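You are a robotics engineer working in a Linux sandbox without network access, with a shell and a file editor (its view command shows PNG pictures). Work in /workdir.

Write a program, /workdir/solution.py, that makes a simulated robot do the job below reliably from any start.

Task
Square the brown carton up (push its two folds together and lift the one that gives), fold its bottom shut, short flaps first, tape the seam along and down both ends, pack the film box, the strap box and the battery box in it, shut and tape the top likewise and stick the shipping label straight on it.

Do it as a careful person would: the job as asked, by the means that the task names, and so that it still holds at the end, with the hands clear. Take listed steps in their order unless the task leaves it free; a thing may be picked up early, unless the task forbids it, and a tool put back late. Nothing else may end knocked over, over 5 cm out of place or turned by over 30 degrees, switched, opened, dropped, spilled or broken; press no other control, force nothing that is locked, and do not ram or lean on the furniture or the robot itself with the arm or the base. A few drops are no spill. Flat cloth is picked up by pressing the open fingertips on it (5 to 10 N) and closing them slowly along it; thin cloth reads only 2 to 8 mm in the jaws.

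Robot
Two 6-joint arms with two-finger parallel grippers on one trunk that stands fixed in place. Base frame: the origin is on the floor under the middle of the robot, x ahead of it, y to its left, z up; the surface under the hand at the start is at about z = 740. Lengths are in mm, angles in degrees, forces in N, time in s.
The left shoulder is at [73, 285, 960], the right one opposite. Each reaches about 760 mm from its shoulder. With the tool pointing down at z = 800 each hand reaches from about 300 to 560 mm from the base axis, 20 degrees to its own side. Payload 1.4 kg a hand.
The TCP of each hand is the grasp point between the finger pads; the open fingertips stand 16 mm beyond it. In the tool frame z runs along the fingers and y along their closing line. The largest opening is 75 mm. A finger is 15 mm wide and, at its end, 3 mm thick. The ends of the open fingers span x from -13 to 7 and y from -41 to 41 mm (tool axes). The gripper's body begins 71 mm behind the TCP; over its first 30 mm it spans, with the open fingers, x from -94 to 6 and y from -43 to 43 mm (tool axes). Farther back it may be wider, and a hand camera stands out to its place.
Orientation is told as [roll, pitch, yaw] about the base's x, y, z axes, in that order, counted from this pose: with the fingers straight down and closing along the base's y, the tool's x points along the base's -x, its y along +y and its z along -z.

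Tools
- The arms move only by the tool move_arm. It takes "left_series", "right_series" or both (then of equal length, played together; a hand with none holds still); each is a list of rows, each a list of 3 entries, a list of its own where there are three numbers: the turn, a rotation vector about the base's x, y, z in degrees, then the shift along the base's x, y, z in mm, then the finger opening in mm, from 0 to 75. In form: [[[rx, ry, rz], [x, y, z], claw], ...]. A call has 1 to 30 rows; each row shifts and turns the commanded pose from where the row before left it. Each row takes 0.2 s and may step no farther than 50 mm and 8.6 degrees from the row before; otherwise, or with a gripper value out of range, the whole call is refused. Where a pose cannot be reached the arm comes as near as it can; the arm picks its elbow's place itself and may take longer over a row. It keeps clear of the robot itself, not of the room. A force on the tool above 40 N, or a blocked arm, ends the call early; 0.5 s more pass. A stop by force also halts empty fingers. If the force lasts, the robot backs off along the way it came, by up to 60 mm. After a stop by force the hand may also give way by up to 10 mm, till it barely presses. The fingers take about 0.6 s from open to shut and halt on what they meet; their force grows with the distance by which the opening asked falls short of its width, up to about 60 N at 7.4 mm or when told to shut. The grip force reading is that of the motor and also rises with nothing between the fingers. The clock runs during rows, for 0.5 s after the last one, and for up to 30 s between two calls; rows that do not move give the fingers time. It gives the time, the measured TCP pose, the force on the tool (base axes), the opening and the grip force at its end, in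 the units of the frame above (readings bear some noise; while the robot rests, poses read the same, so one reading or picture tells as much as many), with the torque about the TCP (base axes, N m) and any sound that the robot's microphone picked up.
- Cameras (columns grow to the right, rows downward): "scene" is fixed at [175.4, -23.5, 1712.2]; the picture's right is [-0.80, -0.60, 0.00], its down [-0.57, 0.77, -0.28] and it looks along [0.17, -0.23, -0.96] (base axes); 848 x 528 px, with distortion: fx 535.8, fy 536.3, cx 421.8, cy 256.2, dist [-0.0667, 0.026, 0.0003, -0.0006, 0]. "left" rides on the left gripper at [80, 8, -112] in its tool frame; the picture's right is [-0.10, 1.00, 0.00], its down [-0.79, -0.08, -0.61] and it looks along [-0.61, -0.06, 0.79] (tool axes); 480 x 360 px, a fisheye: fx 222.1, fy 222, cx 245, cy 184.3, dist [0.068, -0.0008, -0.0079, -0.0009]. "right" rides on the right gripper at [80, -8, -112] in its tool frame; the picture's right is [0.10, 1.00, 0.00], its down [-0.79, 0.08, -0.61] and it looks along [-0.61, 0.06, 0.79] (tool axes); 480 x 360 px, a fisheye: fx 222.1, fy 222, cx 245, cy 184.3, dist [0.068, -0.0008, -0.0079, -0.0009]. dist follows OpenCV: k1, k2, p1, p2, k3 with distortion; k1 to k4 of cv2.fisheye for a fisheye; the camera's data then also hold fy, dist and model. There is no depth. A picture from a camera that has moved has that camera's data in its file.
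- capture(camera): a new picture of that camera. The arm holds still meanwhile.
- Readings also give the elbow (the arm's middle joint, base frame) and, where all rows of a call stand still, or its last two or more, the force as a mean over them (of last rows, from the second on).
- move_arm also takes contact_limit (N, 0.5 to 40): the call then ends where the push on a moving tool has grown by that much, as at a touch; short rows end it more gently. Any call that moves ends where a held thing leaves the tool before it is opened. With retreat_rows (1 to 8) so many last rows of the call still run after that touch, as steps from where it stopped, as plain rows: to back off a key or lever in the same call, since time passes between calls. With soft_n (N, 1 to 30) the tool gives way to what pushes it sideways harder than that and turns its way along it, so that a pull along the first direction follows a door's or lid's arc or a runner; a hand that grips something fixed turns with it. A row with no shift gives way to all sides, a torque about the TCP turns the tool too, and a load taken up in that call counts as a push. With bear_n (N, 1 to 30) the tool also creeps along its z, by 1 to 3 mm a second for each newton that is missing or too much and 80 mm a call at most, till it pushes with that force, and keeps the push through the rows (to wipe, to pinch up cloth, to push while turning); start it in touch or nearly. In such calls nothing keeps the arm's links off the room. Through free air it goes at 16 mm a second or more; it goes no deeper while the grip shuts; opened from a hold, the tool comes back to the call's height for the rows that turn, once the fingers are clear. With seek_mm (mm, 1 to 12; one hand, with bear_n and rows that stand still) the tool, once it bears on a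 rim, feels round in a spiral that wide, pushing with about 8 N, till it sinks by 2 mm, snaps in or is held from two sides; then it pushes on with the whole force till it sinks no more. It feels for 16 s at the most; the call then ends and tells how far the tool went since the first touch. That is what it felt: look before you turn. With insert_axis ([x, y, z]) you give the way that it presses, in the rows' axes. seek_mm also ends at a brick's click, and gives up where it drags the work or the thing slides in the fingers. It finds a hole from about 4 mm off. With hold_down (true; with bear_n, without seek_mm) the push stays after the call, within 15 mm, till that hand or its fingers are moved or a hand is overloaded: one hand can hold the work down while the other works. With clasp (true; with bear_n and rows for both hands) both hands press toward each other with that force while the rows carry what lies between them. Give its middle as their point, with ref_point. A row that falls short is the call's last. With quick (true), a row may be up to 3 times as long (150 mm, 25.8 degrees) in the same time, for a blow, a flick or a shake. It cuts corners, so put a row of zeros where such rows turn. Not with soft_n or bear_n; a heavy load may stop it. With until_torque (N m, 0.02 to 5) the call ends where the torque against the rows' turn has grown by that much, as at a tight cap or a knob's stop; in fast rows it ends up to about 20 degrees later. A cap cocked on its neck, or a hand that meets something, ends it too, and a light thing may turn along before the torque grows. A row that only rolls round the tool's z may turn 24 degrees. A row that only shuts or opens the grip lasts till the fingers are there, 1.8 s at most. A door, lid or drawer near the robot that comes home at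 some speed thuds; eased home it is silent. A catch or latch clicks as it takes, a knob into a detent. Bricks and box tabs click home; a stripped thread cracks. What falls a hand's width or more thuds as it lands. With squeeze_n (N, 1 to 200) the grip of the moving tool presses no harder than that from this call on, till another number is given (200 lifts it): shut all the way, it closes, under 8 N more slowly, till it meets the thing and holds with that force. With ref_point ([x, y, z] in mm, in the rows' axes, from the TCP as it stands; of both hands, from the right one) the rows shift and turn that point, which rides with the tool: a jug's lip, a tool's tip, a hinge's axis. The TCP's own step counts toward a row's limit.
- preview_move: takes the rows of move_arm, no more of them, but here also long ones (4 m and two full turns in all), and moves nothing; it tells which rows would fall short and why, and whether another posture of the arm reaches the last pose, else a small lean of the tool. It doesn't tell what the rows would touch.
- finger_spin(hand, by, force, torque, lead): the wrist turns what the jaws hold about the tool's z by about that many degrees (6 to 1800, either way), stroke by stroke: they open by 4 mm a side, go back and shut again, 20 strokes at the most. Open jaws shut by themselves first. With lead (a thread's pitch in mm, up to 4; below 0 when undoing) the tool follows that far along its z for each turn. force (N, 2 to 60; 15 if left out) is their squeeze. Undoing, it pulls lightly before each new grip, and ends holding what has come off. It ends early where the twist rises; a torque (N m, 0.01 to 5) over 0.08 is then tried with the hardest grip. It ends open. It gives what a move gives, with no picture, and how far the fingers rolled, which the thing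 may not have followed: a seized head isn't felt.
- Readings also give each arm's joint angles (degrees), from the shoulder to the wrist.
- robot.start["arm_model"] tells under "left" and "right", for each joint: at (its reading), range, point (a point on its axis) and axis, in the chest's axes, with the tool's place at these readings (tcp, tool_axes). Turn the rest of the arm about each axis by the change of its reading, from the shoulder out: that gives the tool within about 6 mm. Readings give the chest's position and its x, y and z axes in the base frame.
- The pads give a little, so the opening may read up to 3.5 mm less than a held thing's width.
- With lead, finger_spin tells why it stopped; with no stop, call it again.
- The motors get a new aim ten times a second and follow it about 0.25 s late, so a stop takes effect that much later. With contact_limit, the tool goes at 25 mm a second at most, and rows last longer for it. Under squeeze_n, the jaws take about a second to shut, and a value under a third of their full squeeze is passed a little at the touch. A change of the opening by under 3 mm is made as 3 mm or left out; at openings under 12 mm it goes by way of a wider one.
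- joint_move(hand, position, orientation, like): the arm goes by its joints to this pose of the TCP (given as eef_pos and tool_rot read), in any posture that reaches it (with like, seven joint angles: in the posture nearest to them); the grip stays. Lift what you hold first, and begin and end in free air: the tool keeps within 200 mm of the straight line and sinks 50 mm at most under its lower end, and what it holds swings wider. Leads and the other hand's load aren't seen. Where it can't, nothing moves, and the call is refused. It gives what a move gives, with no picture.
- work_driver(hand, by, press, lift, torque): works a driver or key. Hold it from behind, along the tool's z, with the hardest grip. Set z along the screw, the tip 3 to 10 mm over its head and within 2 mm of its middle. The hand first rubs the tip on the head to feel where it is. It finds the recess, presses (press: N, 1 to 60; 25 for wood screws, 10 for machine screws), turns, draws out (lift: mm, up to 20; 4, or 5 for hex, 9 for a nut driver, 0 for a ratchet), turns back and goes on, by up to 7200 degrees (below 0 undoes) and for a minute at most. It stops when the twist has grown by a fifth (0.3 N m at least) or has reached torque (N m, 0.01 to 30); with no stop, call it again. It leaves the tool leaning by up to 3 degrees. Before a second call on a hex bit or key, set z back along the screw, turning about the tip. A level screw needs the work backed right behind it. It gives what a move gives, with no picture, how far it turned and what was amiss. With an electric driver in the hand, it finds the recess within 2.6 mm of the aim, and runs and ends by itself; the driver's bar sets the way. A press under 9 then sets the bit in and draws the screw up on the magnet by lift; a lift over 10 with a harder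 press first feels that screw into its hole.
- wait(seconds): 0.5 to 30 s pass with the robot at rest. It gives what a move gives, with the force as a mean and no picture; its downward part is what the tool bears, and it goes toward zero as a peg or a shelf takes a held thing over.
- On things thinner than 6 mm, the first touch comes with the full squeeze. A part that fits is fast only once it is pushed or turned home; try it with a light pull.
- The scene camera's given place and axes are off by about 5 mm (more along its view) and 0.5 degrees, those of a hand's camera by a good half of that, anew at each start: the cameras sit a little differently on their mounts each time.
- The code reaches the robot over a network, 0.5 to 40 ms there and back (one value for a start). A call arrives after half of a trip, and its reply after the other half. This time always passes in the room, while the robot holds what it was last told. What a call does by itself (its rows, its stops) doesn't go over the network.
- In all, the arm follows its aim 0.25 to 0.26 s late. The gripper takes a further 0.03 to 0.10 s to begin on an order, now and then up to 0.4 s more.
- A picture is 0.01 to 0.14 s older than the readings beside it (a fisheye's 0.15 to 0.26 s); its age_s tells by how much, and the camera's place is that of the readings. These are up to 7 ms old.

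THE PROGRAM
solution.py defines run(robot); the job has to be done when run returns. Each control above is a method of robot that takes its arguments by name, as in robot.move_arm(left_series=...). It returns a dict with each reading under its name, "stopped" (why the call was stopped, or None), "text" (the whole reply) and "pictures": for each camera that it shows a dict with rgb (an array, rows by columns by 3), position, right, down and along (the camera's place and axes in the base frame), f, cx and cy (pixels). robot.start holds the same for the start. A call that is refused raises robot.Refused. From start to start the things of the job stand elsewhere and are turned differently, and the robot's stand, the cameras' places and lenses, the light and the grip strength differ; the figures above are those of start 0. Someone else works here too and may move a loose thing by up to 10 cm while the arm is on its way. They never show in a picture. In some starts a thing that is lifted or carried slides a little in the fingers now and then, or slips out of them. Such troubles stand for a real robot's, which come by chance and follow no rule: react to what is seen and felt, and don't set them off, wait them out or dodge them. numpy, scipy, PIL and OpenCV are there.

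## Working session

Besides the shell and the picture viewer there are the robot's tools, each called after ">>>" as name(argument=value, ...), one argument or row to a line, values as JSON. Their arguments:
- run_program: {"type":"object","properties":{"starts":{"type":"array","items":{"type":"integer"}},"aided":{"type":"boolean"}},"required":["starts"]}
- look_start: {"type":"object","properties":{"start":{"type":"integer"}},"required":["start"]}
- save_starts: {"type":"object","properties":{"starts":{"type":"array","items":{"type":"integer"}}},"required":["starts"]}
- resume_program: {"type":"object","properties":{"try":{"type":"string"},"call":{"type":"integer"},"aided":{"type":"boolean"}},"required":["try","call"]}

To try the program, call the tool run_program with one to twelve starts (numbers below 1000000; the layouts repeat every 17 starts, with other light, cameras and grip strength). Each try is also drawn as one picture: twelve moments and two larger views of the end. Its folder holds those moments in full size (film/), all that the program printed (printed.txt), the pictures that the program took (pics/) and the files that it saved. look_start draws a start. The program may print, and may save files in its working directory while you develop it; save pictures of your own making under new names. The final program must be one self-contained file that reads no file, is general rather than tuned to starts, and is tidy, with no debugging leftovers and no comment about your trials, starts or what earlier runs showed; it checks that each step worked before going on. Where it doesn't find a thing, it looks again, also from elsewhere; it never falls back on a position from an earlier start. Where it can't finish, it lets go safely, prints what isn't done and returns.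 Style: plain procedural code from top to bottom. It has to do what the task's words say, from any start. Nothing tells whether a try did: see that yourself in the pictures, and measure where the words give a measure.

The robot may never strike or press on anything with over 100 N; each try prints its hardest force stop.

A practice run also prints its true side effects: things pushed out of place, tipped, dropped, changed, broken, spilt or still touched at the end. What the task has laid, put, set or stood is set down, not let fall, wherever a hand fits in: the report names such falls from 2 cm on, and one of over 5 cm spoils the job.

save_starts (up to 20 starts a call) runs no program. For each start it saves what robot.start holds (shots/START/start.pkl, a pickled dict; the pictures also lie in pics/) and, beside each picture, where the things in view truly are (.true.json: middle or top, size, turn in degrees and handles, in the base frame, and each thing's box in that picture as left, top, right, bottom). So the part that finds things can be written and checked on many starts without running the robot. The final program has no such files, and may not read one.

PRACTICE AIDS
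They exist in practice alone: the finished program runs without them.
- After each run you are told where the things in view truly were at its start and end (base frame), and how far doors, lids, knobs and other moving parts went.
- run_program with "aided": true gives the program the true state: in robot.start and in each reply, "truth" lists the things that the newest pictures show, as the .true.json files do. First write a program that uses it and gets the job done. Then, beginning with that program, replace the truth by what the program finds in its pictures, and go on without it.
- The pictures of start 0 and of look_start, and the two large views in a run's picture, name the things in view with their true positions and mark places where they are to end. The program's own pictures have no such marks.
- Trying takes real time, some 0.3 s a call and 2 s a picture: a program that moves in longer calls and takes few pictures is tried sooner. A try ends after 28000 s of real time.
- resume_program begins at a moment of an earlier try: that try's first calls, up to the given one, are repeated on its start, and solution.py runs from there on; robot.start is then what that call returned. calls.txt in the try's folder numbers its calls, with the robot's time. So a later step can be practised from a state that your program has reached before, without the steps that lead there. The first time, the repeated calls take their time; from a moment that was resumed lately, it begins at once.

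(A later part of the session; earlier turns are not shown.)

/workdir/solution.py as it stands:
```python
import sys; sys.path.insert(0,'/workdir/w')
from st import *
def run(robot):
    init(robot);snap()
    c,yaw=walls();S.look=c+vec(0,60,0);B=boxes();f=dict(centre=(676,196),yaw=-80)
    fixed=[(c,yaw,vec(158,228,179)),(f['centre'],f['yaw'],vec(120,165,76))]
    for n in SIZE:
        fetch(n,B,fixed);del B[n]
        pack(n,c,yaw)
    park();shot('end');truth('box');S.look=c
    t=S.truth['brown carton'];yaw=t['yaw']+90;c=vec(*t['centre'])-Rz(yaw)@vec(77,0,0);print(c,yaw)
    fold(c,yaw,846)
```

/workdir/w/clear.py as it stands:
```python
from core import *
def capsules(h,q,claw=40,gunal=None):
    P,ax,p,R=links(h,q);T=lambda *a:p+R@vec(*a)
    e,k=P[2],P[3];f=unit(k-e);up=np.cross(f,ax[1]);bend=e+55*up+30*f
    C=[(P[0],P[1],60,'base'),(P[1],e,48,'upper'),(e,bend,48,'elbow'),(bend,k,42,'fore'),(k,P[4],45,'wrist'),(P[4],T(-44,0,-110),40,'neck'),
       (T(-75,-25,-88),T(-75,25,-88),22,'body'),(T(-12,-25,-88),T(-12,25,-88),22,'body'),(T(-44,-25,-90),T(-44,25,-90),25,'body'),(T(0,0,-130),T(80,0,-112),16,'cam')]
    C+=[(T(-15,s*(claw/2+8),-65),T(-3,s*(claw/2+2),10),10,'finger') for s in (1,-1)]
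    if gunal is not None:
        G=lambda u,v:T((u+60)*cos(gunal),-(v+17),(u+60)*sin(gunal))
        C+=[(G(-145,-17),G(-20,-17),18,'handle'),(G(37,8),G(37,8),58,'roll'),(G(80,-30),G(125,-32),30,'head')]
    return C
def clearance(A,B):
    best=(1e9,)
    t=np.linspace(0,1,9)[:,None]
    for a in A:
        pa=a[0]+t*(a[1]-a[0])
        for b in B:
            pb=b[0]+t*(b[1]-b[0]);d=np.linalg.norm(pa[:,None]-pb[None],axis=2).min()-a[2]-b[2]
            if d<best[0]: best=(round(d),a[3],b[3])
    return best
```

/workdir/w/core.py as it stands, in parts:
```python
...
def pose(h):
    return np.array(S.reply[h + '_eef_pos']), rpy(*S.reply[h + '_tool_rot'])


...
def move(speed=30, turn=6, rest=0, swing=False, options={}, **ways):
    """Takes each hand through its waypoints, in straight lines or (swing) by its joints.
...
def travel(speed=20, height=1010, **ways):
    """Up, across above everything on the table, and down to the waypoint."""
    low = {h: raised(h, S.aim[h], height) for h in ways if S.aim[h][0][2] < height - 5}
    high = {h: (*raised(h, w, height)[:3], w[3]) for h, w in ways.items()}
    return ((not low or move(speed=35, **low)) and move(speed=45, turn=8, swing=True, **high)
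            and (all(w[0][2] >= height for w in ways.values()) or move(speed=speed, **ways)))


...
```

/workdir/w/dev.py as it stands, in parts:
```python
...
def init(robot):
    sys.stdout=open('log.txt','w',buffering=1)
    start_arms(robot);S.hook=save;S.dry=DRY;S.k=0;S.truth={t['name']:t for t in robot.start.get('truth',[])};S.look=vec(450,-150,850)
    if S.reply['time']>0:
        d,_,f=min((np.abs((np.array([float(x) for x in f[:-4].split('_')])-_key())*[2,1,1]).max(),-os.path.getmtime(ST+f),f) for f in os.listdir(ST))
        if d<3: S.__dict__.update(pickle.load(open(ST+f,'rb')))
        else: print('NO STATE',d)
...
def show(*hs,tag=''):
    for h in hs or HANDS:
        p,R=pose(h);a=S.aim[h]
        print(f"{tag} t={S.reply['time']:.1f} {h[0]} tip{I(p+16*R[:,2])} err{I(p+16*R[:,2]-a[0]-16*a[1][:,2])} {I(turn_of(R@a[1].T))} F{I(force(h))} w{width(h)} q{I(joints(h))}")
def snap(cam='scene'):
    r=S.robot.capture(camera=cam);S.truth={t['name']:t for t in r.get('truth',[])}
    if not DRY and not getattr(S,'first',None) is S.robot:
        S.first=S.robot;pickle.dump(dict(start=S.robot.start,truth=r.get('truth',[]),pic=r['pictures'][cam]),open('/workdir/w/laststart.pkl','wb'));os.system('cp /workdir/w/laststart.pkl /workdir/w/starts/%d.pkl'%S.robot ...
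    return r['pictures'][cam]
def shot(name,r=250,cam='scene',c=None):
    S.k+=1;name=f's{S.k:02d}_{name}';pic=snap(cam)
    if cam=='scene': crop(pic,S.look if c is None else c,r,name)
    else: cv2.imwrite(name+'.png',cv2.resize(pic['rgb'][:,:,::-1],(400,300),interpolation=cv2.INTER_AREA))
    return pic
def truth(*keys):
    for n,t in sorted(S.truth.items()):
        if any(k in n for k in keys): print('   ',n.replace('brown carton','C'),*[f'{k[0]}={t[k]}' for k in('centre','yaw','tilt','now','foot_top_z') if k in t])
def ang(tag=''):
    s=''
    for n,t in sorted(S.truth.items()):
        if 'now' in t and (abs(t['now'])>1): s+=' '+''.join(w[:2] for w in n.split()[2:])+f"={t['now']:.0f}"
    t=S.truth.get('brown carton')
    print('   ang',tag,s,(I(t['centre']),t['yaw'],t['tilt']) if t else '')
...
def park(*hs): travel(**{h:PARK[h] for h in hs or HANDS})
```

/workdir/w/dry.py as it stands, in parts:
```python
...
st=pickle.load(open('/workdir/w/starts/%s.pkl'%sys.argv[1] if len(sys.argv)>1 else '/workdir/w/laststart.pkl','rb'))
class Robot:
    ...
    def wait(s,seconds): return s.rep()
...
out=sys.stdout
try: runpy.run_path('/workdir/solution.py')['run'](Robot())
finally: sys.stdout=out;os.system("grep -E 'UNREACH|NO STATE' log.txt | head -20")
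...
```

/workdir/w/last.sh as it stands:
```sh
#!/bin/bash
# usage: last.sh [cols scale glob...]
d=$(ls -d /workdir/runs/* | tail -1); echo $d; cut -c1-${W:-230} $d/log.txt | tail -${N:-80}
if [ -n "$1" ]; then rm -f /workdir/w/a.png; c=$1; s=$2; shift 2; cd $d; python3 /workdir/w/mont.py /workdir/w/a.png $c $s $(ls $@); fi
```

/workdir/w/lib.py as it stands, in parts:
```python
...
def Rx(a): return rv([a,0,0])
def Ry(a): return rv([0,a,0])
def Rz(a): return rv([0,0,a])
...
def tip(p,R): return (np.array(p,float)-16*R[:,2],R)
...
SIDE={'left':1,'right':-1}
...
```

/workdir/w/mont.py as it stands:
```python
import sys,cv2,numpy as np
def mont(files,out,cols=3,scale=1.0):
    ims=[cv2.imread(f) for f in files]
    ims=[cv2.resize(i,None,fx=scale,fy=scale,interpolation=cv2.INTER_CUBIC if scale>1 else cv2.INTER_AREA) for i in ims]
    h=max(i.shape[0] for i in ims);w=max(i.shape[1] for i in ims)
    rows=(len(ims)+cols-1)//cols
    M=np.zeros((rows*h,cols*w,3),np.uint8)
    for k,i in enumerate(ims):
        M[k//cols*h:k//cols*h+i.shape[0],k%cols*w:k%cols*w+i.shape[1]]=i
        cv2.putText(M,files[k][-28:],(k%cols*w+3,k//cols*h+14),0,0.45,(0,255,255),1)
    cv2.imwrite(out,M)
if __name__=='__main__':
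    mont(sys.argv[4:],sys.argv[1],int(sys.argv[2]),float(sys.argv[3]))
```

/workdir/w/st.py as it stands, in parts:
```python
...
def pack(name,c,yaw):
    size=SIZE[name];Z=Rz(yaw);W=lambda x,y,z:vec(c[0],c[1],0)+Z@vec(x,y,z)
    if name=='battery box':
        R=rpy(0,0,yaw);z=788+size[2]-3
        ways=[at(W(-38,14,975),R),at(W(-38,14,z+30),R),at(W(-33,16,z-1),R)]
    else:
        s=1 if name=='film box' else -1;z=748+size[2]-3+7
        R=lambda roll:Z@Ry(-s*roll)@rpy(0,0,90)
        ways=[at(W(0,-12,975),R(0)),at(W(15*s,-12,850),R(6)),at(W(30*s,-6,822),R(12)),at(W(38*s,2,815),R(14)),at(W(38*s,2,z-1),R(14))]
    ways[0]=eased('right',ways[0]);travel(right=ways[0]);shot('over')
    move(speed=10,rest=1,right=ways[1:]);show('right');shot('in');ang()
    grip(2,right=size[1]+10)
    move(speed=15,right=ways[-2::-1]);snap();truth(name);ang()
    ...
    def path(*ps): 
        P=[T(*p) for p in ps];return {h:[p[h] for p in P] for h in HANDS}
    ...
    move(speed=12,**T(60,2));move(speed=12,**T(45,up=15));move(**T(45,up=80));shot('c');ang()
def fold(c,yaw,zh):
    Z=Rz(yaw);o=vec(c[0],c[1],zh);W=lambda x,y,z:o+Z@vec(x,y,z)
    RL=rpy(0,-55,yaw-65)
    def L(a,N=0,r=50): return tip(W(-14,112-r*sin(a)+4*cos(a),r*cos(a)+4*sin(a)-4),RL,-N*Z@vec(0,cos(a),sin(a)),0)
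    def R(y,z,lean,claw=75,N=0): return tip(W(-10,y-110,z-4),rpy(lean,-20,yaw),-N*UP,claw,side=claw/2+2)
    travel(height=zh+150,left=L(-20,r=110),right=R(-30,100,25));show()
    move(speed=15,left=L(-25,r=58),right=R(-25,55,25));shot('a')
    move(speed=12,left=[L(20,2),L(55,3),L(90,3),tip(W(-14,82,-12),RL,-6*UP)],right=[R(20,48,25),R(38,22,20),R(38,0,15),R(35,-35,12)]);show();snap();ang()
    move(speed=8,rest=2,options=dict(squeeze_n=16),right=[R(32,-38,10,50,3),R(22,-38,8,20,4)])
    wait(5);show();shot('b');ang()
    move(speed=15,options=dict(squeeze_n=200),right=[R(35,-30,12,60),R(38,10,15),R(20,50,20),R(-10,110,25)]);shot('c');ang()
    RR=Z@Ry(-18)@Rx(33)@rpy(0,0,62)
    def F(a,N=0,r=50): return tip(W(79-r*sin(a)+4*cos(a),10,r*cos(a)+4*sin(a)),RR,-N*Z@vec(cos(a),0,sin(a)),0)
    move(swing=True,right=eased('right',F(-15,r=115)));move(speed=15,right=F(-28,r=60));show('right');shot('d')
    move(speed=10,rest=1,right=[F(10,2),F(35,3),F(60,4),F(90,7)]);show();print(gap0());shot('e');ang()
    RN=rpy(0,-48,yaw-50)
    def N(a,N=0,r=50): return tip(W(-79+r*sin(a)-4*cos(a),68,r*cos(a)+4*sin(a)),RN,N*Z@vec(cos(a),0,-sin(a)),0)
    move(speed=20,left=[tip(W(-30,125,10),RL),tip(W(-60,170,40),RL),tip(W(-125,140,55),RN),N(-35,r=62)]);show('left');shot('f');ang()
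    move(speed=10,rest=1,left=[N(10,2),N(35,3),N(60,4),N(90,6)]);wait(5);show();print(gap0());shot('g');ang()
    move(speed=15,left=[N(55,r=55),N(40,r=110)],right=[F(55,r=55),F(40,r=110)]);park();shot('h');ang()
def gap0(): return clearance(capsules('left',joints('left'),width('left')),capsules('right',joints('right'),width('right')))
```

>>> resume_program(
  try="050_start15",
  call=157,
  aided=true,
)

```text
start 15: the program ran to its end; ended at 510 s after 117 calls; force stops 0; side effects: none; picture: runs/055_start15/film.png
truly, at the start (base frame, mm): film box middle [684.0, 59.0, 759.0], turned 25.0 degrees; brown carton inside top [466.0, -91.0, 818.0], turned -99.0 degrees; strap box middle [438.0, 132.0, 760.0], turned -30.0 degrees; battery box middle [488.0, 291.0, 755.0], turned -56.0 degrees; shipping label middle [651.0, 192.0, 815.0], turned -80.0 degrees; brown carton front bottom flap middle [422.0, -84.0, 742.0], turned to 0.0 degrees (shut 90.0, open 0.0); brown carton left bottom flap middle [432.0, -50.0, 748.0], turned to 0.0 degrees (shut 90.0, open 0.0); brown carton back bottom flap middle [398.0, -232.0, 751.0], turned to 0.0 degrees (shut 90.0, open 0.0); brown carton right bottom flap middle [397.0, -268.0, 744.0], turned to -0.0 degrees (shut 90.0, open 0.0); brown carton left wall middle [516.0, -64.0, 748.0], turned to 2.0 degrees (shut 90.0, open 0.0); brown carton back wall middle [486.0, -246.0, 751.0], turned to 178.0 degrees (shut 90.0, open 0.0); brown carton right wall middle [481.0, -281.0, 744.0], turned to 2.0 degrees (shut 90.0, open 0.0); brown carton left top flap middle [599.0, -77.0, 748.0], turned to 0.0 degrees (shut 90.0, open 0.0); brown carton front top flap middle [598.0, -113.0, 742.0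], turned to 0.0 degrees (shut 90.0, open 0.0); label feeder middle [676.0, 196.0, 777.0], turned -80.0 degrees; brown carton back top flap middle [574.0, -261.0, 751.0], turned to 0.0 degrees (shut 90.0, open 0.0)
truly, at the end (base frame, mm): brown carton middle [474.0, -261.0, 793.0], turned -130.0 degrees; film box middle [462.0, -217.0, 766.0], turned 50.0 degrees; strap box middle [416.0, -166.0, 768.0], turned 48.0 degrees; battery box middle [410.0, -200.0, 800.0], turned -42.0 degrees; shipping label middle [651.0, 192.0, 815.0], turned -80.0 degrees; brown carton right wall middle [341.0, -300.0, 793.0], turned to 87.4 degrees (shut 90.0, open 0.0); brown carton right top flap middle [364.0, -269.0, 838.0], turned to 92.3 degrees (shut 90.0, open 0.0); brown carton front top flap middle [463.0, -252.0, 879.0], turned to 21.7 degrees (shut 90.0, open 0.0); brown carton right bottom flap middle [365.0, -270.0, 746.0], turned to 89.7 degrees (shut 90.0, open 0.0); brown carton back top flap middle [353.0, -167.0, 881.0], turned to 1.4 degrees (shut 90.0, open 0.0); red tape gun middle [549.0, -501.0, 769.0], turned 29.0 degrees
truly, parts that move: brown carton front bottom flap turns from 90 (shut) to 0 (open) degrees: 0 at the start, 0 to 90.3 on the way, 90 at the end; brown carton left bottom flap turns from 90 (shut) to 0 (open) degrees: 0 at the start, 0 to 89.9 on the way, 89.7 at the end; brown carton back bottom flap turns from 90 (shut) to 0 (open) degrees: 0 at the start, 0 to 89.7 on the way, 89.7 at the end; brown carton right bottom flap turns from 90 (shut) to 0 (open) degrees: -0 at the start, -0 to 89.9 on the way, 89.7 at the end; brown carton left wall turns from 90 (shut) to 0 (open) degrees: 2 at the start, 2 to 87.5 on the way, 87.4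 at the end; brown carton back wall turns from 90 (shut) to 0 (open) degrees: 178 at the start, 92.5 to 178 on the way, 92.6 at the end; brown carton right wall turns from 90 (shut) to 0 (open) degrees: 2 at the start, 2 to 87.5 on the way, 87.4 at the end; brown carton left top flap turns from 90 (shut) to 0 (open) degrees: 0 at the start, 0 to 8 on the way, 0.9 at the end
```

```bash
cd /workdir; N=34 w/last.sh 5 .8 's0[7-9]*.png' 's1*.png'
```

```text
/workdir/runs/055_start15
 t=427.5 l tip[398 27 744] err[-2 2 -5] [0 1 -1] F[0 0 5] w47.3 q[35 58 69 54 89 35]
(array([399.,  26., 755.]), 0.0)
battery box ('direct', 30, 180.0, 0, 22, 0)
 t=444.7 r tip[373 25 748] err[-4 -1 -3] [0 0 -2] F[0 0 3] w74.9 q[42 60 65 56 90 44]
 t=446.2 r tip[374 25 748] err[-3 -1 -3] [0 0 -2] F[-2 -2 5] w47.7 q[42 60 65 56 90 44]
 t=455.9 r tip[377 -174 795] err[-7 -4 -3] [-1 2 -1] F[-1 1 5] w47.7 q[19 35 99 48 90 22]
   ang   babofl=89 bawa=92 frbofl=90 frtofl=-2 lebofl=90 lewa=88 ribofl=90 riwa=88 ('[491 -184 793]', -91.0, 90)
    battery box c=[402.0, -176.0, 801.0] y=-2.0 t=5 f=[783.0, 818.0]
   ang   babofl=89 bawa=92 frbofl=90 frtofl=-1 lebofl=90 lewa=88 riwa=88 ('[490 -184 795]', -91.0, 91)
    battery box c=[402.0, -176.0, 801.0] y=-2.0 t=5 f=[783.0, 818.0]
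    film box c=[451.0, -157.0, 768.0] y=89.0 t=3 f=[745.0, 790.0]
    strap box c=[385.0, -147.0, 768.0] y=88.0 t=5 f=[743.0, 793.0]
[ 413.  -182.7  795. ] -1.0
 t=468.2 l tip[398 -27 931] err[-4 2 -13] [2 1 -1] F[0 1 2] w0.0 q[37 12 113 7 66 -20]
 t=468.2 r tip[397 -355 922] err[-8 3 -5] [1 2 0] F[0 -1 3] w74.7 q[-22 17 97 59 60 -24]
 t=472.7 l tip[381 -70 777] err[-20 30 -55] [8 6 0] F[0 1 0] w0.0 q[44 36 114 -13 74 -14]
 t=472.7 r tip[405 -294 799] err[1 2 0] [1 1 -1] F[0 -2 5] w74.7 q[-6 19 123 19 76 -3]
   ang   bawa=92 frbofl=90 frtofl=-1 lebofl=90 letofl=1 lewa=88 ribofl=90 ritofl=119 riwa=88 ('[506 -211 795]', -92.0, 91)
 t=479.7 l tip[376 -67 772] err[-24 34 -60] [9 7 0] F[0 0 1] w0.0 q[44 36 114 -12 74 -14]
 t=479.7 r tip[388 -297 789] err[-14 -15 -12] [-4 3 -3] F[6 -3 0] w20.3 q[-2 18 126 19 86 1]
   ang   batofl=2 bawa=93 frbofl=90 frtofl=-1 lebofl=90 letofl=8 lewa=87 ribofl=90 ritofl=162 riwa=87 ('[500 -205 795]', -97.0, 91)
   ang   batofl=1 bawa=93 frbofl=90 frtofl=-1 lebofl=90 letofl=2 lewa=87 ribofl=90 ritofl=93 riwa=87 ('[501 -208 794]', -97.0, 91)
 t=487.0 r tip[519 -170 896] err[-5 5 -1] [0 1 0] F[2 0 3] w0.0 q[8 31 84 42 60 -52]
 t=490.4 l tip[376 -66 771] err[-25 34 -61] [9 7 0] F[0 0 1] w0.0 q[44 36 114 -12 74 -14]
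 t=490.4 r tip[459 -176 851] err[16 -3 3] [-2 -3 -1] F[2 1 13] w0.0 q[10 18 114 20 64 -49]
(104, 'body', 'body')
   ang   babofl=89 batofl=1 bawa=93 frbofl=90 frtofl=40 lebofl=90 lewa=87 ribofl=90 ritofl=92 riwa=87 ('[462 -208 792]', -96.0, 89)
 t=493.9 l tip[294 -112 885] err[-2 0 -9] [1 1 -1] F[-3 5 0] w0.0 q[63 17 114 2 98 8]
   ang   babofl=89 batofl=1 bawa=92 frbofl=90 frtofl=40 lebofl=90 lewa=88 ribofl=90 ritofl=92 riwa=88 ('[462 -208 792]', -96.0, 89)
 t=502.9 l tip[339 -113 838] err[-46 1 -10] [3 7 -7] F[-13 8 18] w0.0 q[54 29 106 4 85 0]
 t=502.9 r tip[473 -185 848] err[31 -12 1] [-4 -6 -3] F[4 1 10] w0.0 q[10 19 114 17 67 -50]
(63, 'body', 'body')
   ang   babofl=90 batofl=14 bawa=93 frbofl=90 frtofl=42 lebofl=90 lewa=87 ribofl=90 ritofl=92 riwa=87 ('[475 -219 792]', -101.0, 90)
   ang   batofl=1 frtofl=22 ribofl=90 ritofl=92 riwa=87 ('[474 -261 793]', -130.0, 90)
```

View /workdir/w/a.png

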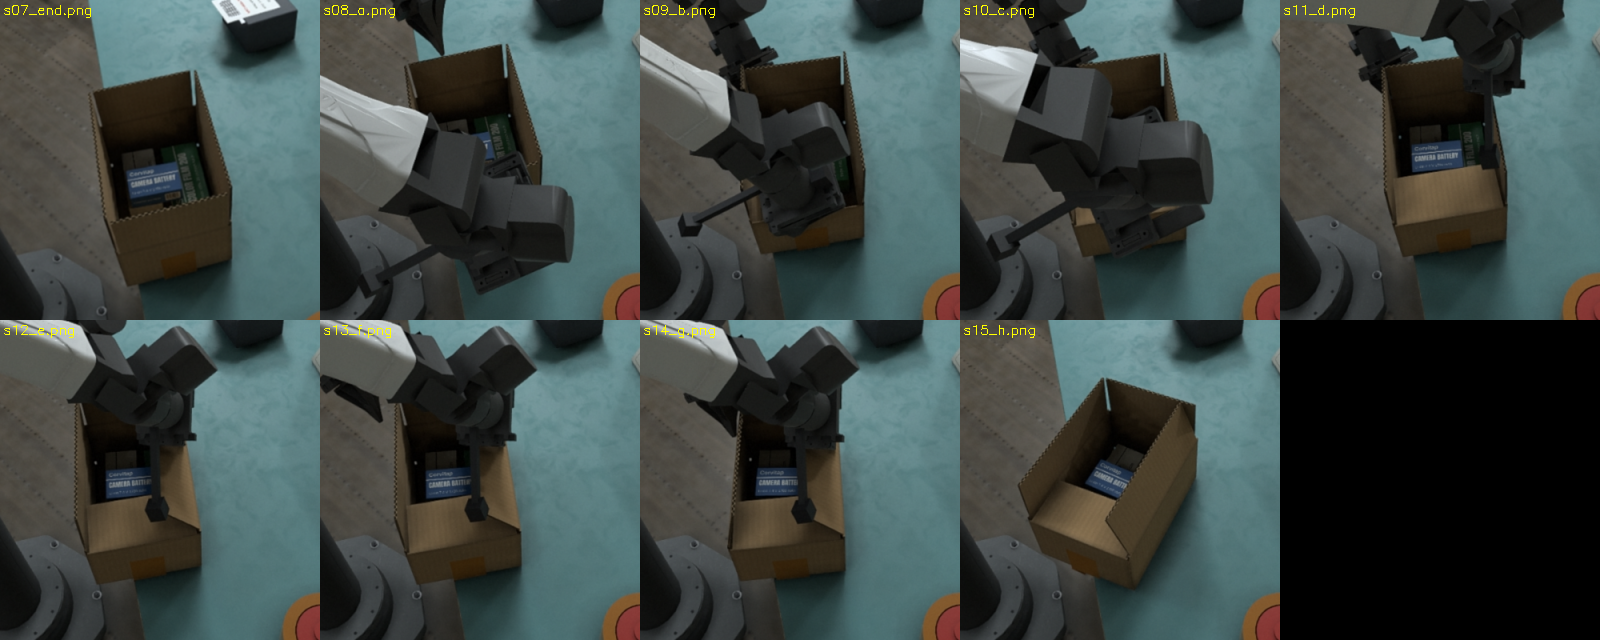

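```bash
cd /workdir; grep -n "" runs/055_start15/calls.txt | awk '$2>455 && $2<470' | head -20; python3 - <<'EOF'
s=open('/workdir/w/st.py').read()
a=s.index("    RL=rpy(0,-55,yaw-65)");b=s.index("    RR=Z@Ry(-18)")
s=s[:a]+'''    RL=rpy(0,-50,yaw-65)
    def T(h,y,z,lean,claw=75,N=0): return tip(W(-10,SIDE[h]*(110-y),z-4),rpy(-SIDE[h]*lean,-20,yaw),-N*UP,claw,side=-SIDE[h]*(claw/2+2))
    def both(*ps): return {h:[T(h,*p) for p in ps] for h in HANDS}
    travel(height=zh+150,**{h:T(h,-30,100,25) for h in HANDS})
    move(speed=15,**both((-25,55,25)))
    move(speed=12,**both((20,48,25),(38,22,20),(38,0,15),(36,-22,12)));show();snap();ang()
    move(speed=8,rest=2,options=dict(squeeze_n=16),right=[T('right',35,-35,12),T('right',32,-36,10,50,2),T('right',22,-34,8,20,2)]);shot('b');ang()
    move(speed=15,left=[T('left',38,10,15),T('left',20,50,20),T('left',-10,100,25)])
    move(speed=20,left=[tip(W(-14,110,90),RL,claw=0),tip(W(-14,80,35),RL)]);show('left');shot('c');ang()
    move(speed=8,rest=1,left=tip(W(-14,80,-10),RL,-5*UP));show()
    move(speed=15,options=dict(squeeze_n=200),right=[T('right',*p) for p in((35,-30,12,60),(38,10,15),(20,50,20),(-10,110,25))]);shot('c');ang()
'''+s[b:]
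s=s.replace("off=22\n","off=22 if name=='battery box' else 14\n")
open('/workdir/w/st.py','w').write(s)
open('/workdir/solution.py','w').write('''import sys; sys.path.insert(0,'/workdir/w')
from st import *
def run(robot):
    init(robot);snap()
    t=S.truth['brown carton'];yaw=t['yaw']+90;c=vec(*t['centre'])-Rz(yaw)@vec(77,0,0);print(c,yaw);S.look=c+vec(0,0,50)
    fold(c,yaw,846)
''')
EOF
```

```text
242:242 455.9 s move_arm
243:243 455.9 s capture
244:244 457.3 s move_arm
245:245 460.2 s move_arm
246:246 460.2 s capture
247:247 460.9 s move_arm
248:248 463.4 s move_arm
249:249 463.4 s capture
250:250 467.1 s move_arm
251:251 468.2 s move_arm
252:252 469.5 s move_arm
253:253 469.5 s capture
```

>>> resume_program(
  try="055_start15",
  call=249,
  aided=true,
)

```text
start 15: the program ran to its end; ended at 513 s after 28 calls; force stops 0; side effects: none; picture: runs/056_start15/film.png
truly, at the start (base frame, mm): film box middle [684.0, 59.0, 759.0], turned 25.0 degrees; brown carton inside top [466.0, -91.0, 818.0], turned -99.0 degrees; strap box middle [438.0, 132.0, 760.0], turned -30.0 degrees; battery box middle [488.0, 291.0, 755.0], turned -56.0 degrees; shipping label middle [651.0, 192.0, 815.0], turned -80.0 degrees; brown carton front bottom flap middle [422.0, -84.0, 742.0], turned to 0.0 degrees (shut 90.0, open 0.0); brown carton left bottom flap middle [432.0, -50.0, 748.0], turned to 0.0 degrees (shut 90.0, open 0.0); brown carton back bottom flap middle [398.0, -232.0, 751.0], turned to 0.0 degrees (shut 90.0, open 0.0); brown carton right bottom flap middle [397.0, -268.0, 744.0], turned to -0.0 degrees (shut 90.0, open 0.0); brown carton left wall middle [516.0, -64.0, 748.0], turned to 2.0 degrees (shut 90.0, open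 0.0); brown carton back wall middle [486.0, -246.0, 751.0], turned to 178.0 degrees (shut 90.0, open 0.0); brown carton right wall middle [481.0, -281.0, 744.0], turned to 2.0 degrees (shut 90.0, open 0.0); brown carton left top flap middle [599.0, -77.0, 748.0], turned to 0.0 degrees (shut 90.0, open 0.0); brown carton front top flap middle [598.0, -113.0, 742.0], turned to 0.0 degrees (shut 90.0, open 0.0); label feeder middle [676.0, 196.0, 777.0], turned -80.0 degrees; brown carton back top flap middle [574.0, -261.0, 751.0], turned to 0.0 degrees (shut 90.0, open 0.0)
truly, at the end (base frame, mm): brown carton middle [482.0, -248.0, 793.0], turned -135.0 degrees; film box middle [473.0, -202.0, 766.0], turned 46.0 degrees; strap box middle [431.0, -149.0, 767.0], turned 44.0 degrees; battery box middle [423.0, -182.0, 800.0], turned -45.0 degrees; shipping label middle [651.0, 192.0, 815.0], turned -80.0 degrees; brown carton right wall middle [346.0, -275.0, 793.0], turned to 87.4 degrees (shut 90.0, open 0.0); brown carton right top flap middle [372.0, -247.0, 837.0], turned to 92.8 degrees (shut 90.0, open 0.0); brown carton front top flap middle [473.0, -239.0, 880.0], turned to 18.3 degrees (shut 90.0, open 0.0); red tape gun middle [549.0, -501.0, 769.0], turned 29.0 degrees
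truly, parts that move: brown carton front bottom flap turns from 90 (shut) to 0 (open) degrees: 0 at the start, 0 to 90.3 on the way, 90 at the end; brown carton left bottom flap turns from 90 (shut) to 0 (open) degrees: 0 at the start, 0 to 89.9 on the way, 89.7 at the end; brown carton back bottom flap turns from 90 (shut) to 0 (open) degrees: 0 at the start, 0 to 89.8 on the way, 89.8 at the end; brown carton right bottom flap turns from 90 (shut) to 0 (open) degrees: -0 at the start, -0 to 89.9 on the way, 89.7 at the end; brown carton left wall turns from 90 (shut) to 0 (open) degrees: 2 at the start, 2 to 87.5 on the way, 87.4 at the end; brown carton back wall turns from 90 (shut) to 0 (open) degrees: 178 at the start, 92.5 to 178 on the way, 92.6 at the end; brown carton right wall turns from 90 (shut) to 0 (open) degrees: 2 at the start, 2 to 87.5 on the way, 87.4 at the end; brown carton left top flap turns from 90 (shut) to 0 (open) degrees: 0 at the start, 0 to 129.3 on the way, 87.9 at the end
```

```bash
cd /workdir; N=34 w/last.sh 4 .9 's*.png'
```

```text
/workdir/runs/056_start15
[ 413.  -182.7  795. ] -1.0
 t=472.9 l tip[408 -80 823] err[0 -11 11] [-3 1 -2] F[-5 5 5] w75.0 q[45 43 79 33 91 41]
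 t=472.9 r tip[395 -291 812] err[-9 4 -1] [2 2 -1] F[0 -2 7] w74.7 q[-6 17 123 24 74 -4]
   ang   bawa=92 frbofl=90 frtofl=-1 lebofl=90 letofl=103 lewa=88 ribofl=90 ritofl=117 riwa=88 ('[490 -184 794]', -91.0, 91)
   ang   babofl=89 bawa=92 frbofl=90 frtofl=-1 lebofl=90 letofl=104 lewa=88 ribofl=90 ritofl=127 riwa=88 ('[490 -184 794]', -91.0, 91)
 t=480.8 l tip[396 -98 868] err[-4 4 -13] [2 1 0] F[1 0 2] w0.0 q[46 28 103 4 75 -14]
   ang   babofl=89 bawa=92 frbofl=90 frtofl=-1 lebofl=90 letofl=56 lewa=88 ribofl=90 ritofl=158 riwa=88 ('[489 -181 794]', -92.0, 91)
 t=482.8 l tip[402 -106 828] err[1 -4 -6] [1 0 0] F[1 0 6] w0.0 q[46 34 106 -8 75 -14]
 t=482.8 r tip[392 -284 798] err[-10 -2 -8] [-1 2 -2] F[5 0 -2] w19.6 q[-1 17 125 20 83 2]
   ang   bawa=92 frbofl=90 frtofl=-1 lebofl=90 letofl=120 lewa=87 ribofl=90 ritofl=93 riwa=88 ('[489 -181 794]', -92.0, 91)
 t=489.7 r tip[515 -170 893] err[-9 4 -5] [0 2 0] F[0 -1 1] w0.0 q[8 31 84 43 60 -52]
 t=493.0 l tip[396 -102 820] err[-4 0 -14] [2 1 0] F[0 0 6] w0.0 q[46 34 106 -7 75 -14]
 t=493.0 r tip[462 -179 850] err[20 -6 2] [-2 -4 -2] F[5 -1 10] w0.0 q[10 18 115 19 64 -50]
(57, 'body', 'body')
   ang   babofl=89 batofl=-2 bawa=93 frbofl=90 frtofl=38 lebofl=90 letofl=129 lewa=87 ribofl=90 ritofl=93 riwa=87 ('[466 -191 794]', -102.0, 91)
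 t=496.6 l tip[296 -111 885] err[-1 2 -9] [2 1 -1] F[-2 5 -1] w0.0 q[62 17 114 3 98 7]
   ang   babofl=89 batofl=-2 bawa=93 frbofl=90 frtofl=37 lebofl=90 letofl=88 lewa=87 ribofl=90 ritofl=93 riwa=87 ('[454 -185 792]', -103.0, 89)
 t=505.6 l tip[347 -103 837] err[-38 12 -11] [5 7 -5] F[-12 9 22] w0.0 q[53 29 106 5 86 -1]
 t=505.6 r tip[472 -194 844] err[30 -21 -4] [-5 -6 -3] F[5 -2 5] w0.0 q[9 19 115 16 68 -51]
(70, 'body', 'body')
   ang   babofl=90 batofl=11 bawa=93 frbofl=90 frtofl=37 lebofl=90 letofl=88 lewa=87 ribofl=90 ritofl=93 riwa=87 ('[473 -207 793]', -113.0, 90)
   ang   frtofl=18 ritofl=93 riwa=87 ('[482 -248 793]', -135.0, 90)
```

View /workdir/w/a.png

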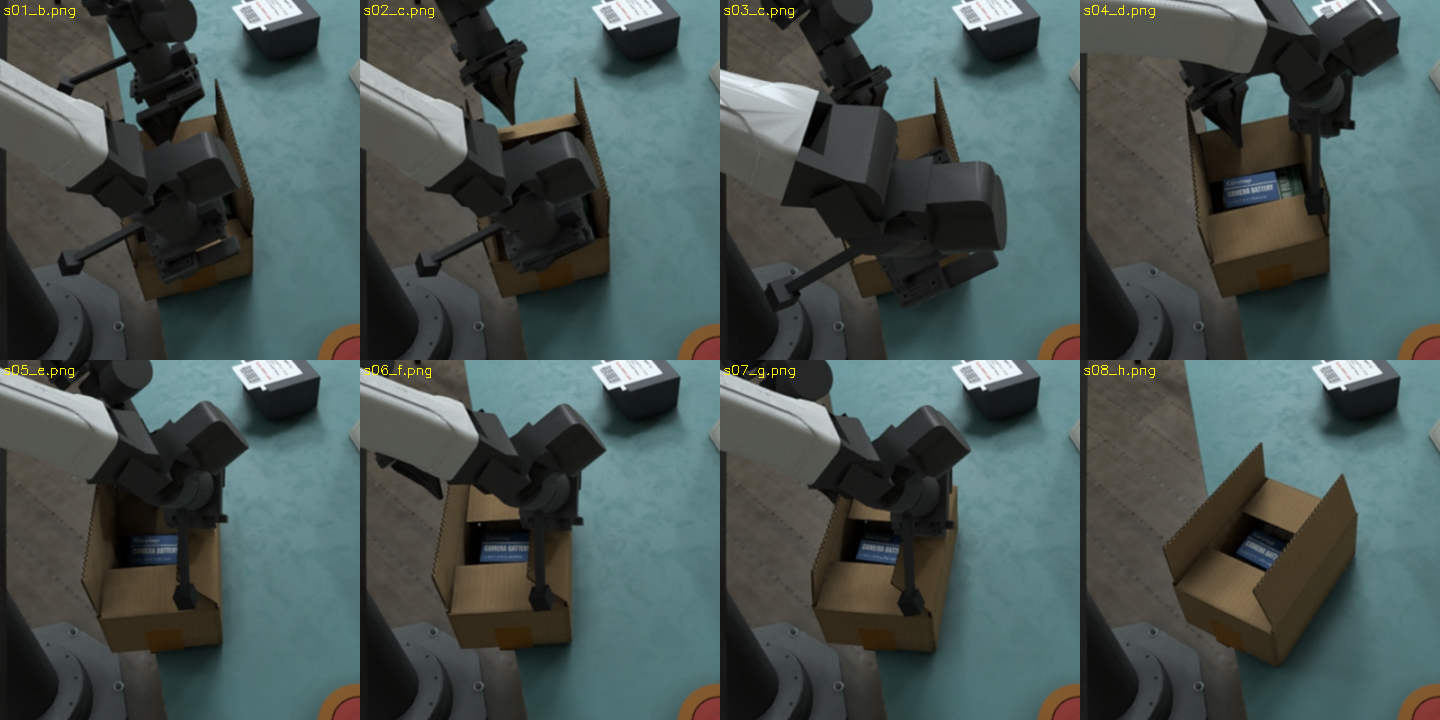

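```bash
cd /workdir
python3 - <<'EOF'
s=open('/workdir/w/st.py').read()
a=s.index("def fold(c");b=s.index("def gap0")
s=s[:a]+'''def fold1(c,yaw,zh):
    Z=Rz(yaw);o=vec(c[0],c[1],zh);W=lambda x,y,z:o+Z@vec(x,y,z)
    def T(h,y,z,lean,claw=75,N=0): return tip(W(-10,SIDE[h]*(110-y),z-4),rpy(-SIDE[h]*lean,-20,yaw),-N*UP,claw,side=-SIDE[h]*(claw/2+2))
    def both(*ps): return {h:[T(h,*p) for p in ps] for h in HANDS}
    travel(height=zh+150,**{h:T(h,-30,100,25) for h in HANDS})
    move(speed=15,**both((-25,55,25)))
    move(speed=12,**both((20,48,25),(38,22,20),(38,0,15),(35,-35,12)));show();snap();ang()
    move(speed=8,rest=2,options=dict(squeeze_n=16),**both((32,-36,10,50,2),(22,-34,8,20,2)));wait(6);show();shot('b');ang()
    move(speed=15,options=dict(squeeze_n=200),**both((35,-30,12,60),(38,10,15),(20,50,20),(-10,110,25)));shot('c');ang()
def fold2(c,yaw,zh):
    Z=Rz(yaw);o=vec(c[0],c[1],zh);W=lambda x,y,z:o+Z@vec(x,y,z)
    RR=Z@Ry(-18)@Rx(33)@rpy(0,0,62);RN=rpy(0,-48,yaw-42)
    F=lambda x,z,H=0,V=0:tip(W(x+6,-10,z),RR,Z@vec(-H,0,-V),0)
    N=lambda x,y,z,H=0,V=0:tip(W(x+6,y,z),RN,Z@vec(H,0,-V),0)
    travel(height=zh+150,left=N(-125,15,-25),right=F(112,50))
    move(speed=10,rest=1,left=N(-81,15,-25));show();shot('d');ang()
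    move(speed=10,rest=1,left=[N(-81,15,-25,1),N(-81,15,-25,3)],right=[F(82,48,1),F(48,44,3)]);show();shot('e');ang()
    move(speed=8,rest=1,left=[N(-81,15,-25,2),N(-81,15,-25)],right=[F(30,24,3,3),F(26,0,0,8)]);show();print(gap0());shot('e');ang()
    move(speed=15,left=[N(-105,30,-15),N(-112,45,52)])
    move(speed=10,rest=1,left=[N(-82,45,52,1),N(-48,45,48,3)]);show();shot('f');ang()
    move(speed=8,rest=1,left=[N(-30,45,26,3,2),N(-26,45,0,0,7)]);wait(5);show();print(gap0());shot('g');ang()
    move(speed=15,left=[N(-40,45,35),N(-55,60,110)],right=[F(40,35),F(50,110)]);park();shot('h');ang()
'''+s[b:]
s=s.replace("off=22 if name=='battery box' else 14\n","off=22 if name=='battery box' else 0\n").replace("ways=[at(W(-38,14,975),R),at(W(-38,14,z+30),R),at(W(-33,16,z-1),R)]","ways=[at(W(-38,2,975),R),at(W(-38,2,z+30),R),at(W(-33,4,z-1),R)]")
open('/workdir/w/st.py','w').write(s)
open('/workdir/solution.py','w').write('''import sys; sys.path.insert(0,'/workdir/w')
from st import *
def pos():
    snap();t=S.truth['brown carton'];yaw=t['yaw']+90;c=vec(*t['centre'])-Rz(yaw)@vec(77,0,0);print(c,yaw);S.look=c+vec(0,0,50);return c,yaw
def run(robot):
    init(robot)
    c,yaw=pos()
    fold1(c,yaw,846)
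    fold2(c,yaw,846)
''')
EOF
python3 w/dry.py;  grep -E "^\(" /tmp/dry/log.txt | tail -2; awk '$2>428 && $2<442' runs/054_start15/calls.txt
```

```text
dry ok
(57, 'body', 'body')
(32, 'body', 'body')
230 429.1 s move_arm
231 432.0 s move_arm
232 432.0 s capture
233 432.7 s move_arm
234 435.2 s move_arm
235 435.2 s capture
236 439.5 s move_arm
237 440.8 s move_arm
```

>>> resume_program(
  try="054_start15",
  call=235,
  aided=true,
)

```text
start 15: the program ran to its end; ended at 488 s after 30 calls; force stops 0; side effects: none; picture: runs/057_start15/film.png
truly, at the start (base frame, mm): film box middle [684.0, 59.0, 759.0], turned 25.0 degrees; brown carton inside top [466.0, -91.0, 818.0], turned -99.0 degrees; strap box middle [438.0, 132.0, 760.0], turned -30.0 degrees; battery box middle [488.0, 291.0, 755.0], turned -56.0 degrees; shipping label middle [651.0, 192.0, 815.0], turned -80.0 degrees; brown carton front bottom flap middle [422.0, -84.0, 742.0], turned to 0.0 degrees (shut 90.0, open 0.0); brown carton left bottom flap middle [432.0, -50.0, 748.0], turned to 0.0 degrees (shut 90.0, open 0.0); brown carton back bottom flap middle [398.0, -232.0, 751.0], turned to 0.0 degrees (shut 90.0, open 0.0); brown carton right bottom flap middle [397.0, -268.0, 744.0], turned to -0.0 degrees (shut 90.0, open 0.0); brown carton left wall middle [516.0, -64.0, 748.0], turned to 2.0 degrees (shut 90.0, open 0.0); brown carton back wall middle [486.0, -246.0, 751.0], turned to 178.0 degrees (shut 90.0, open 0.0); brown carton right wall middle [481.0, -281.0, 744.0], turned to 2.0 degrees (shut 90.0, open 0.0); brown carton left top flap middle [599.0, -77.0, 748.0], turned to 0.0 degrees (shut 90.0, open 0.0); brown carton front top flap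 middle [598.0, -113.0, 742.0], turned to 0.0 degrees (shut 90.0, open 0.0); label feeder middle [676.0, 196.0, 777.0], turned -80.0 degrees; brown carton back top flap middle [574.0, -261.0, 751.0], turned to 0.0 degrees (shut 90.0, open 0.0)
truly, at the end (base frame, mm): brown carton middle [515.0, -207.0, 793.0], turned -102.0 degrees; film box middle [474.0, -211.0, 767.0], turned -103.0 degrees; strap box middle [406.0, -191.0, 767.0], turned -104.0 degrees; battery box middle [429.0, -195.0, 802.0], turned -13.0 degrees; shipping label middle [651.0, 192.0, 815.0], turned -80.0 degrees; brown carton right wall middle [416.0, -304.0, 793.0], turned to 87.5 degrees (shut 90.0, open 0.0); brown carton right top flap middle [422.0, -266.0, 843.0], turned to 85.2 degrees (shut 90.0, open 0.0); brown carton back top flap middle [364.0, -182.0, 881.0], turned to 1.5 degrees (shut 90.0, open 0.0); red tape gun middle [549.0, -501.0, 769.0], turned 29.0 degrees
truly, parts that move: brown carton front bottom flap turns from 90 (shut) to 0 (open) degrees: 0 at the start, 0 to 90.3 on the way, 90 at the end; brown carton left bottom flap turns from 90 (shut) to 0 (open) degrees: 0 at the start, 0 to 89.9 on the way, 89.7 at the end; brown carton back bottom flap turns from 90 (shut) to 0 (open) degrees: 0 at the start, 0 to 89.7 on the way, 89.7 at the end; brown carton right bottom flap turns from 90 (shut) to 0 (open) degrees: -0 at the start, -0 to 89.9 on the way, 89.7 at the end; brown carton left wall turns from 90 (shut) to 0 (open) degrees: 2 at the start, 2 to 87.5 on the way, 87.5 at the end; brown carton back wall turns from 90 (shut) to 0 (open) degrees: 178 at the start, 92.5 to 178 on the way, 92.5 at the end; brown carton right wall turns from 90 (shut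) to 0 (open) degrees: 2 at the start, 2 to 87.5 on the way, 87.5 at the end; brown carton left top flap turns from 90 (shut) to 0 (open) degrees: 0 at the start, 0 to 159.4 on the way, 92.4 at the end
```

```bash
cd /workdir; N=34 w/last.sh 4 .9 's*.png'
```

```text
/workdir/runs/057_start15
[ 412.  -182.7  795. ] -1.0
 t=445.1 l tip[409 -83 808] err[2 -14 9] [-4 1 -2] F[0 0 7] w75.0 q[45 44 81 30 91 41]
 t=445.1 r tip[396 -290 798] err[-7 6 -1] [2 1 -1] F[0 -1 7] w74.9 q[-6 19 124 19 74 -4]
   ang   bawa=92 frbofl=90 frtofl=-2 lebofl=90 letofl=120 lewa=88 ribofl=90 ritofl=130 riwa=88 ('[489 -184 794]', -91.0, 91)
 t=453.1 l tip[408 -83 800] err[4 0 -5] [0 0 0] F[-4 4 2] w18.8 q[48 49 72 39 99 44]
 t=453.1 r tip[393 -279 799] err[-8 3 -7] [1 2 -2] F[6 0 -1] w41.2 q[-1 17 126 19 82 2]
   ang   babofl=89 bawa=92 frbofl=90 frtofl=-1 lebofl=90 letofl=159 lewa=88 ribofl=90 ritofl=134 riwa=88 ('[488 -184 794]', -91.0, 91)
   ang   bawa=92 frbofl=90 frtofl=-1 lebofl=90 letofl=93 lewa=88 ribofl=90 ritofl=80 riwa=88 ('[488 -184 794]', -91.0, 91)
 t=463.3 l tip[333 -167 816] err[-4 0 -5] [1 1 -2] F[-5 8 2] w0.0 q[63 38 100 -3 104 13]
 t=463.3 r tip[526 -191 892] err[-4 4 -4] [0 1 0] F[1 0 2] w0.0 q[6 32 83 43 59 -55]
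   ang   babofl=89 bawa=92 frbofl=90 lebofl=90 letofl=92 lewa=88 ribofl=90 ritofl=80 riwa=88 ('[504 -190 792]', -93.0, 89)
 t=465.6 l tip[337 -165 816] err[-1 2 -5] [2 0 -1] F[-8 6 2] w0.0 q[63 38 100 -3 104 12]
 t=465.6 r tip[479 -193 891] err[14 1 1] [0 -3 -1] F[13 -2 0] w0.0 q[6 19 104 32 60 -54]
   ang   babofl=89 batofl=2 bawa=92 frtofl=28 lebofl=90 letofl=92 lewa=88 ribofl=90 ritofl=80 riwa=88 ('[504 -197 794]', -96.0, 91)
 t=467.9 l tip[331 -167 813] err[-6 0 -8] [1 1 -1] F[0 0 2] w0.0 q[63 38 100 -3 104 14]
 t=467.9 r tip[472 -196 852] err[28 -2 8] [-1 -7 0] F[4 0 10] w0.0 q[7 19 115 17 62 -54]
(72, 'body', 'body')
   ang   babofl=89 batofl=1 bawa=92 frbofl=90 frtofl=71 lebofl=90 letofl=92 lewa=88 ritofl=88 riwa=88 ('[505 -197 792]', -96.0, 89)
 t=472.4 l tip[366 -139 889] err[-5 -2 -5] [1 1 -2] F[-10 8 1] w0.0 q[58 29 97 8 99 9]
 t=472.4 r tip[467 -197 845] err[23 -4 1] [-2 -6 0] F[2 1 9] w0.0 q[7 19 116 18 62 -54]
   ang   babofl=89 batofl=11 bawa=92 frbofl=90 frtofl=84 letofl=92 lewa=88 ribofl=90 ritofl=89 riwa=88 ('[505 -197 792]', -96.0, 89)
 t=480.2 l tip[369 -128 837] err[-23 9 -7] [4 4 -3] F[-6 6 19] w0.0 q[56 34 98 6 97 7]
 t=480.2 r tip[469 -202 842] err[26 -8 -2] [-3 -6 -1] F[3 0 7] w0.0 q[7 19 116 17 63 -54]
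(52, 'body', 'body')
   ang   babofl=90 batofl=8 bawa=92 frbofl=90 frtofl=89 lebofl=90 letofl=92 lewa=88 ribofl=90 ritofl=90 riwa=88 ('[514 -207 793]', -101.0, 90)
   ang   batofl=2 ritofl=85 riwa=88 ('[515 -207 793]', -102.0, 90)
```

View /workdir/w/a.png

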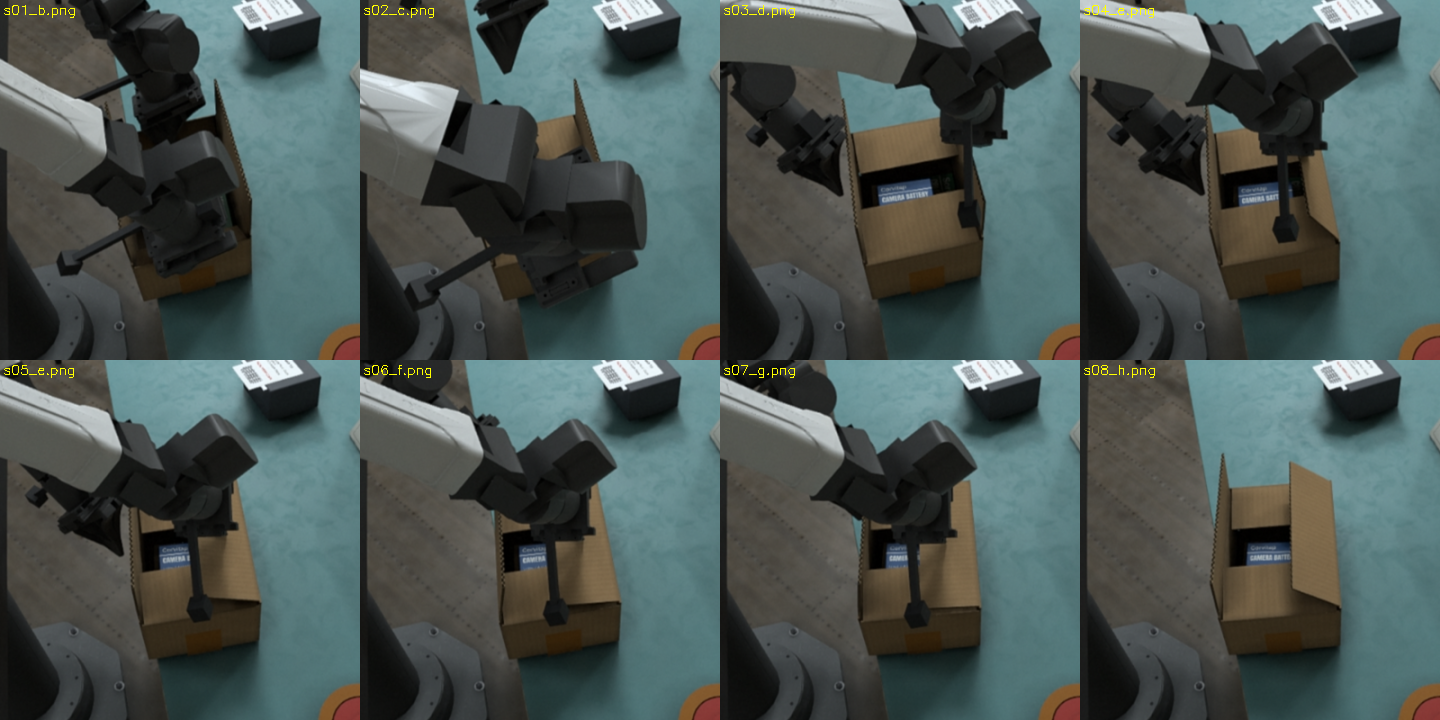

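```bash
cd /workdir
python3 - <<'EOF'
s=open('/workdir/w/st.py').read()
a=s.index("def fold2(c");b=s.index("def gap0")
s=s[:a]+'''def fingertip(h):
    p,R=pose(h);return p+16*R[:,2]
def pressflap(h,hinge,inward,R,backstop=None):
    extra=0
    for a in (15,35,55,75,90):
        n,e=cos(a)*inward-sin(a)*UP,sin(a)*inward+cos(a)*UP
        p=hinge+52*e-(8-a/15)*n
        for k in range(3):
            F=(2.5+a/20+extra)*(n+0.2*e)
            move(speed=10,rest=1,**{h:tip(p,R,F)},**(backstop(F) if backstop else {}))
            lag=(p-fingertip(h))@n;print(h,a,extra,'lag',round(lag),'r',round((fingertip(h)-hinge)@e))
            if lag<7 or a==90: break
            extra+=1.5
        extra=max(0,extra-1)
    snap();ang()
def fold2(c,yaw,zh):
    Z=Rz(yaw);o=vec(c[0],c[1],zh);W=lambda x,y,z:o+Z@vec(x+8,y,z);X=Z[:,0]
    RR=Z@Ry(-20)@Rx(33)@rpy(0,0,62);RN=rpy(0,-52,yaw-22)
    travel(height=zh+150,left=tip(W(-130,15,-25),RN,claw=0),right=tip(W(115,0,52),RR,claw=0))
    move(speed=10,rest=1,left=tip(W(-87,15,-25),RN));show();shot('d');ang()
    pressflap('right',W(77,0,0),-X,RR,lambda F:dict(left=tip(W(-87,15,-25),RN,-0.6*(F@X)*X)));show();print(gap0());shot('e')
    move(speed=15,left=[tip(W(-110,30,-15),RN),tip(W(-110,50,54),RN)])
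    pressflap('left',W(-77,50,0),X,RN)
    wait(5);show();print(gap0());shot('g');ang()
    move(speed=15,left=[tip(W(-45,50,35),RN),tip(W(-65,60,110),RN)],right=[tip(W(45,0,35),RR),tip(W(55,-10,110),RR)]);park();shot('h');ang()
'''+s[b:]
open('/workdir/w/st.py','w').write(s)
EOF
python3 w/dry.py;  grep -E "^\(" /tmp/dry/log.txt | tail -2; awk '$2>452 && $2<462' runs/057_start15/calls.txt; sed -i '/fold1/d' solution.py
```

```text
dry ok
(66, 'body', 'body')
(23, 'body', 'body')
243 453.1 s wait
244 453.1 s capture
245 456.2 s move_arm
246 456.2 s capture
247 457.2 s move_arm
248 459.3 s move_arm
249 461.6 s move_arm
```

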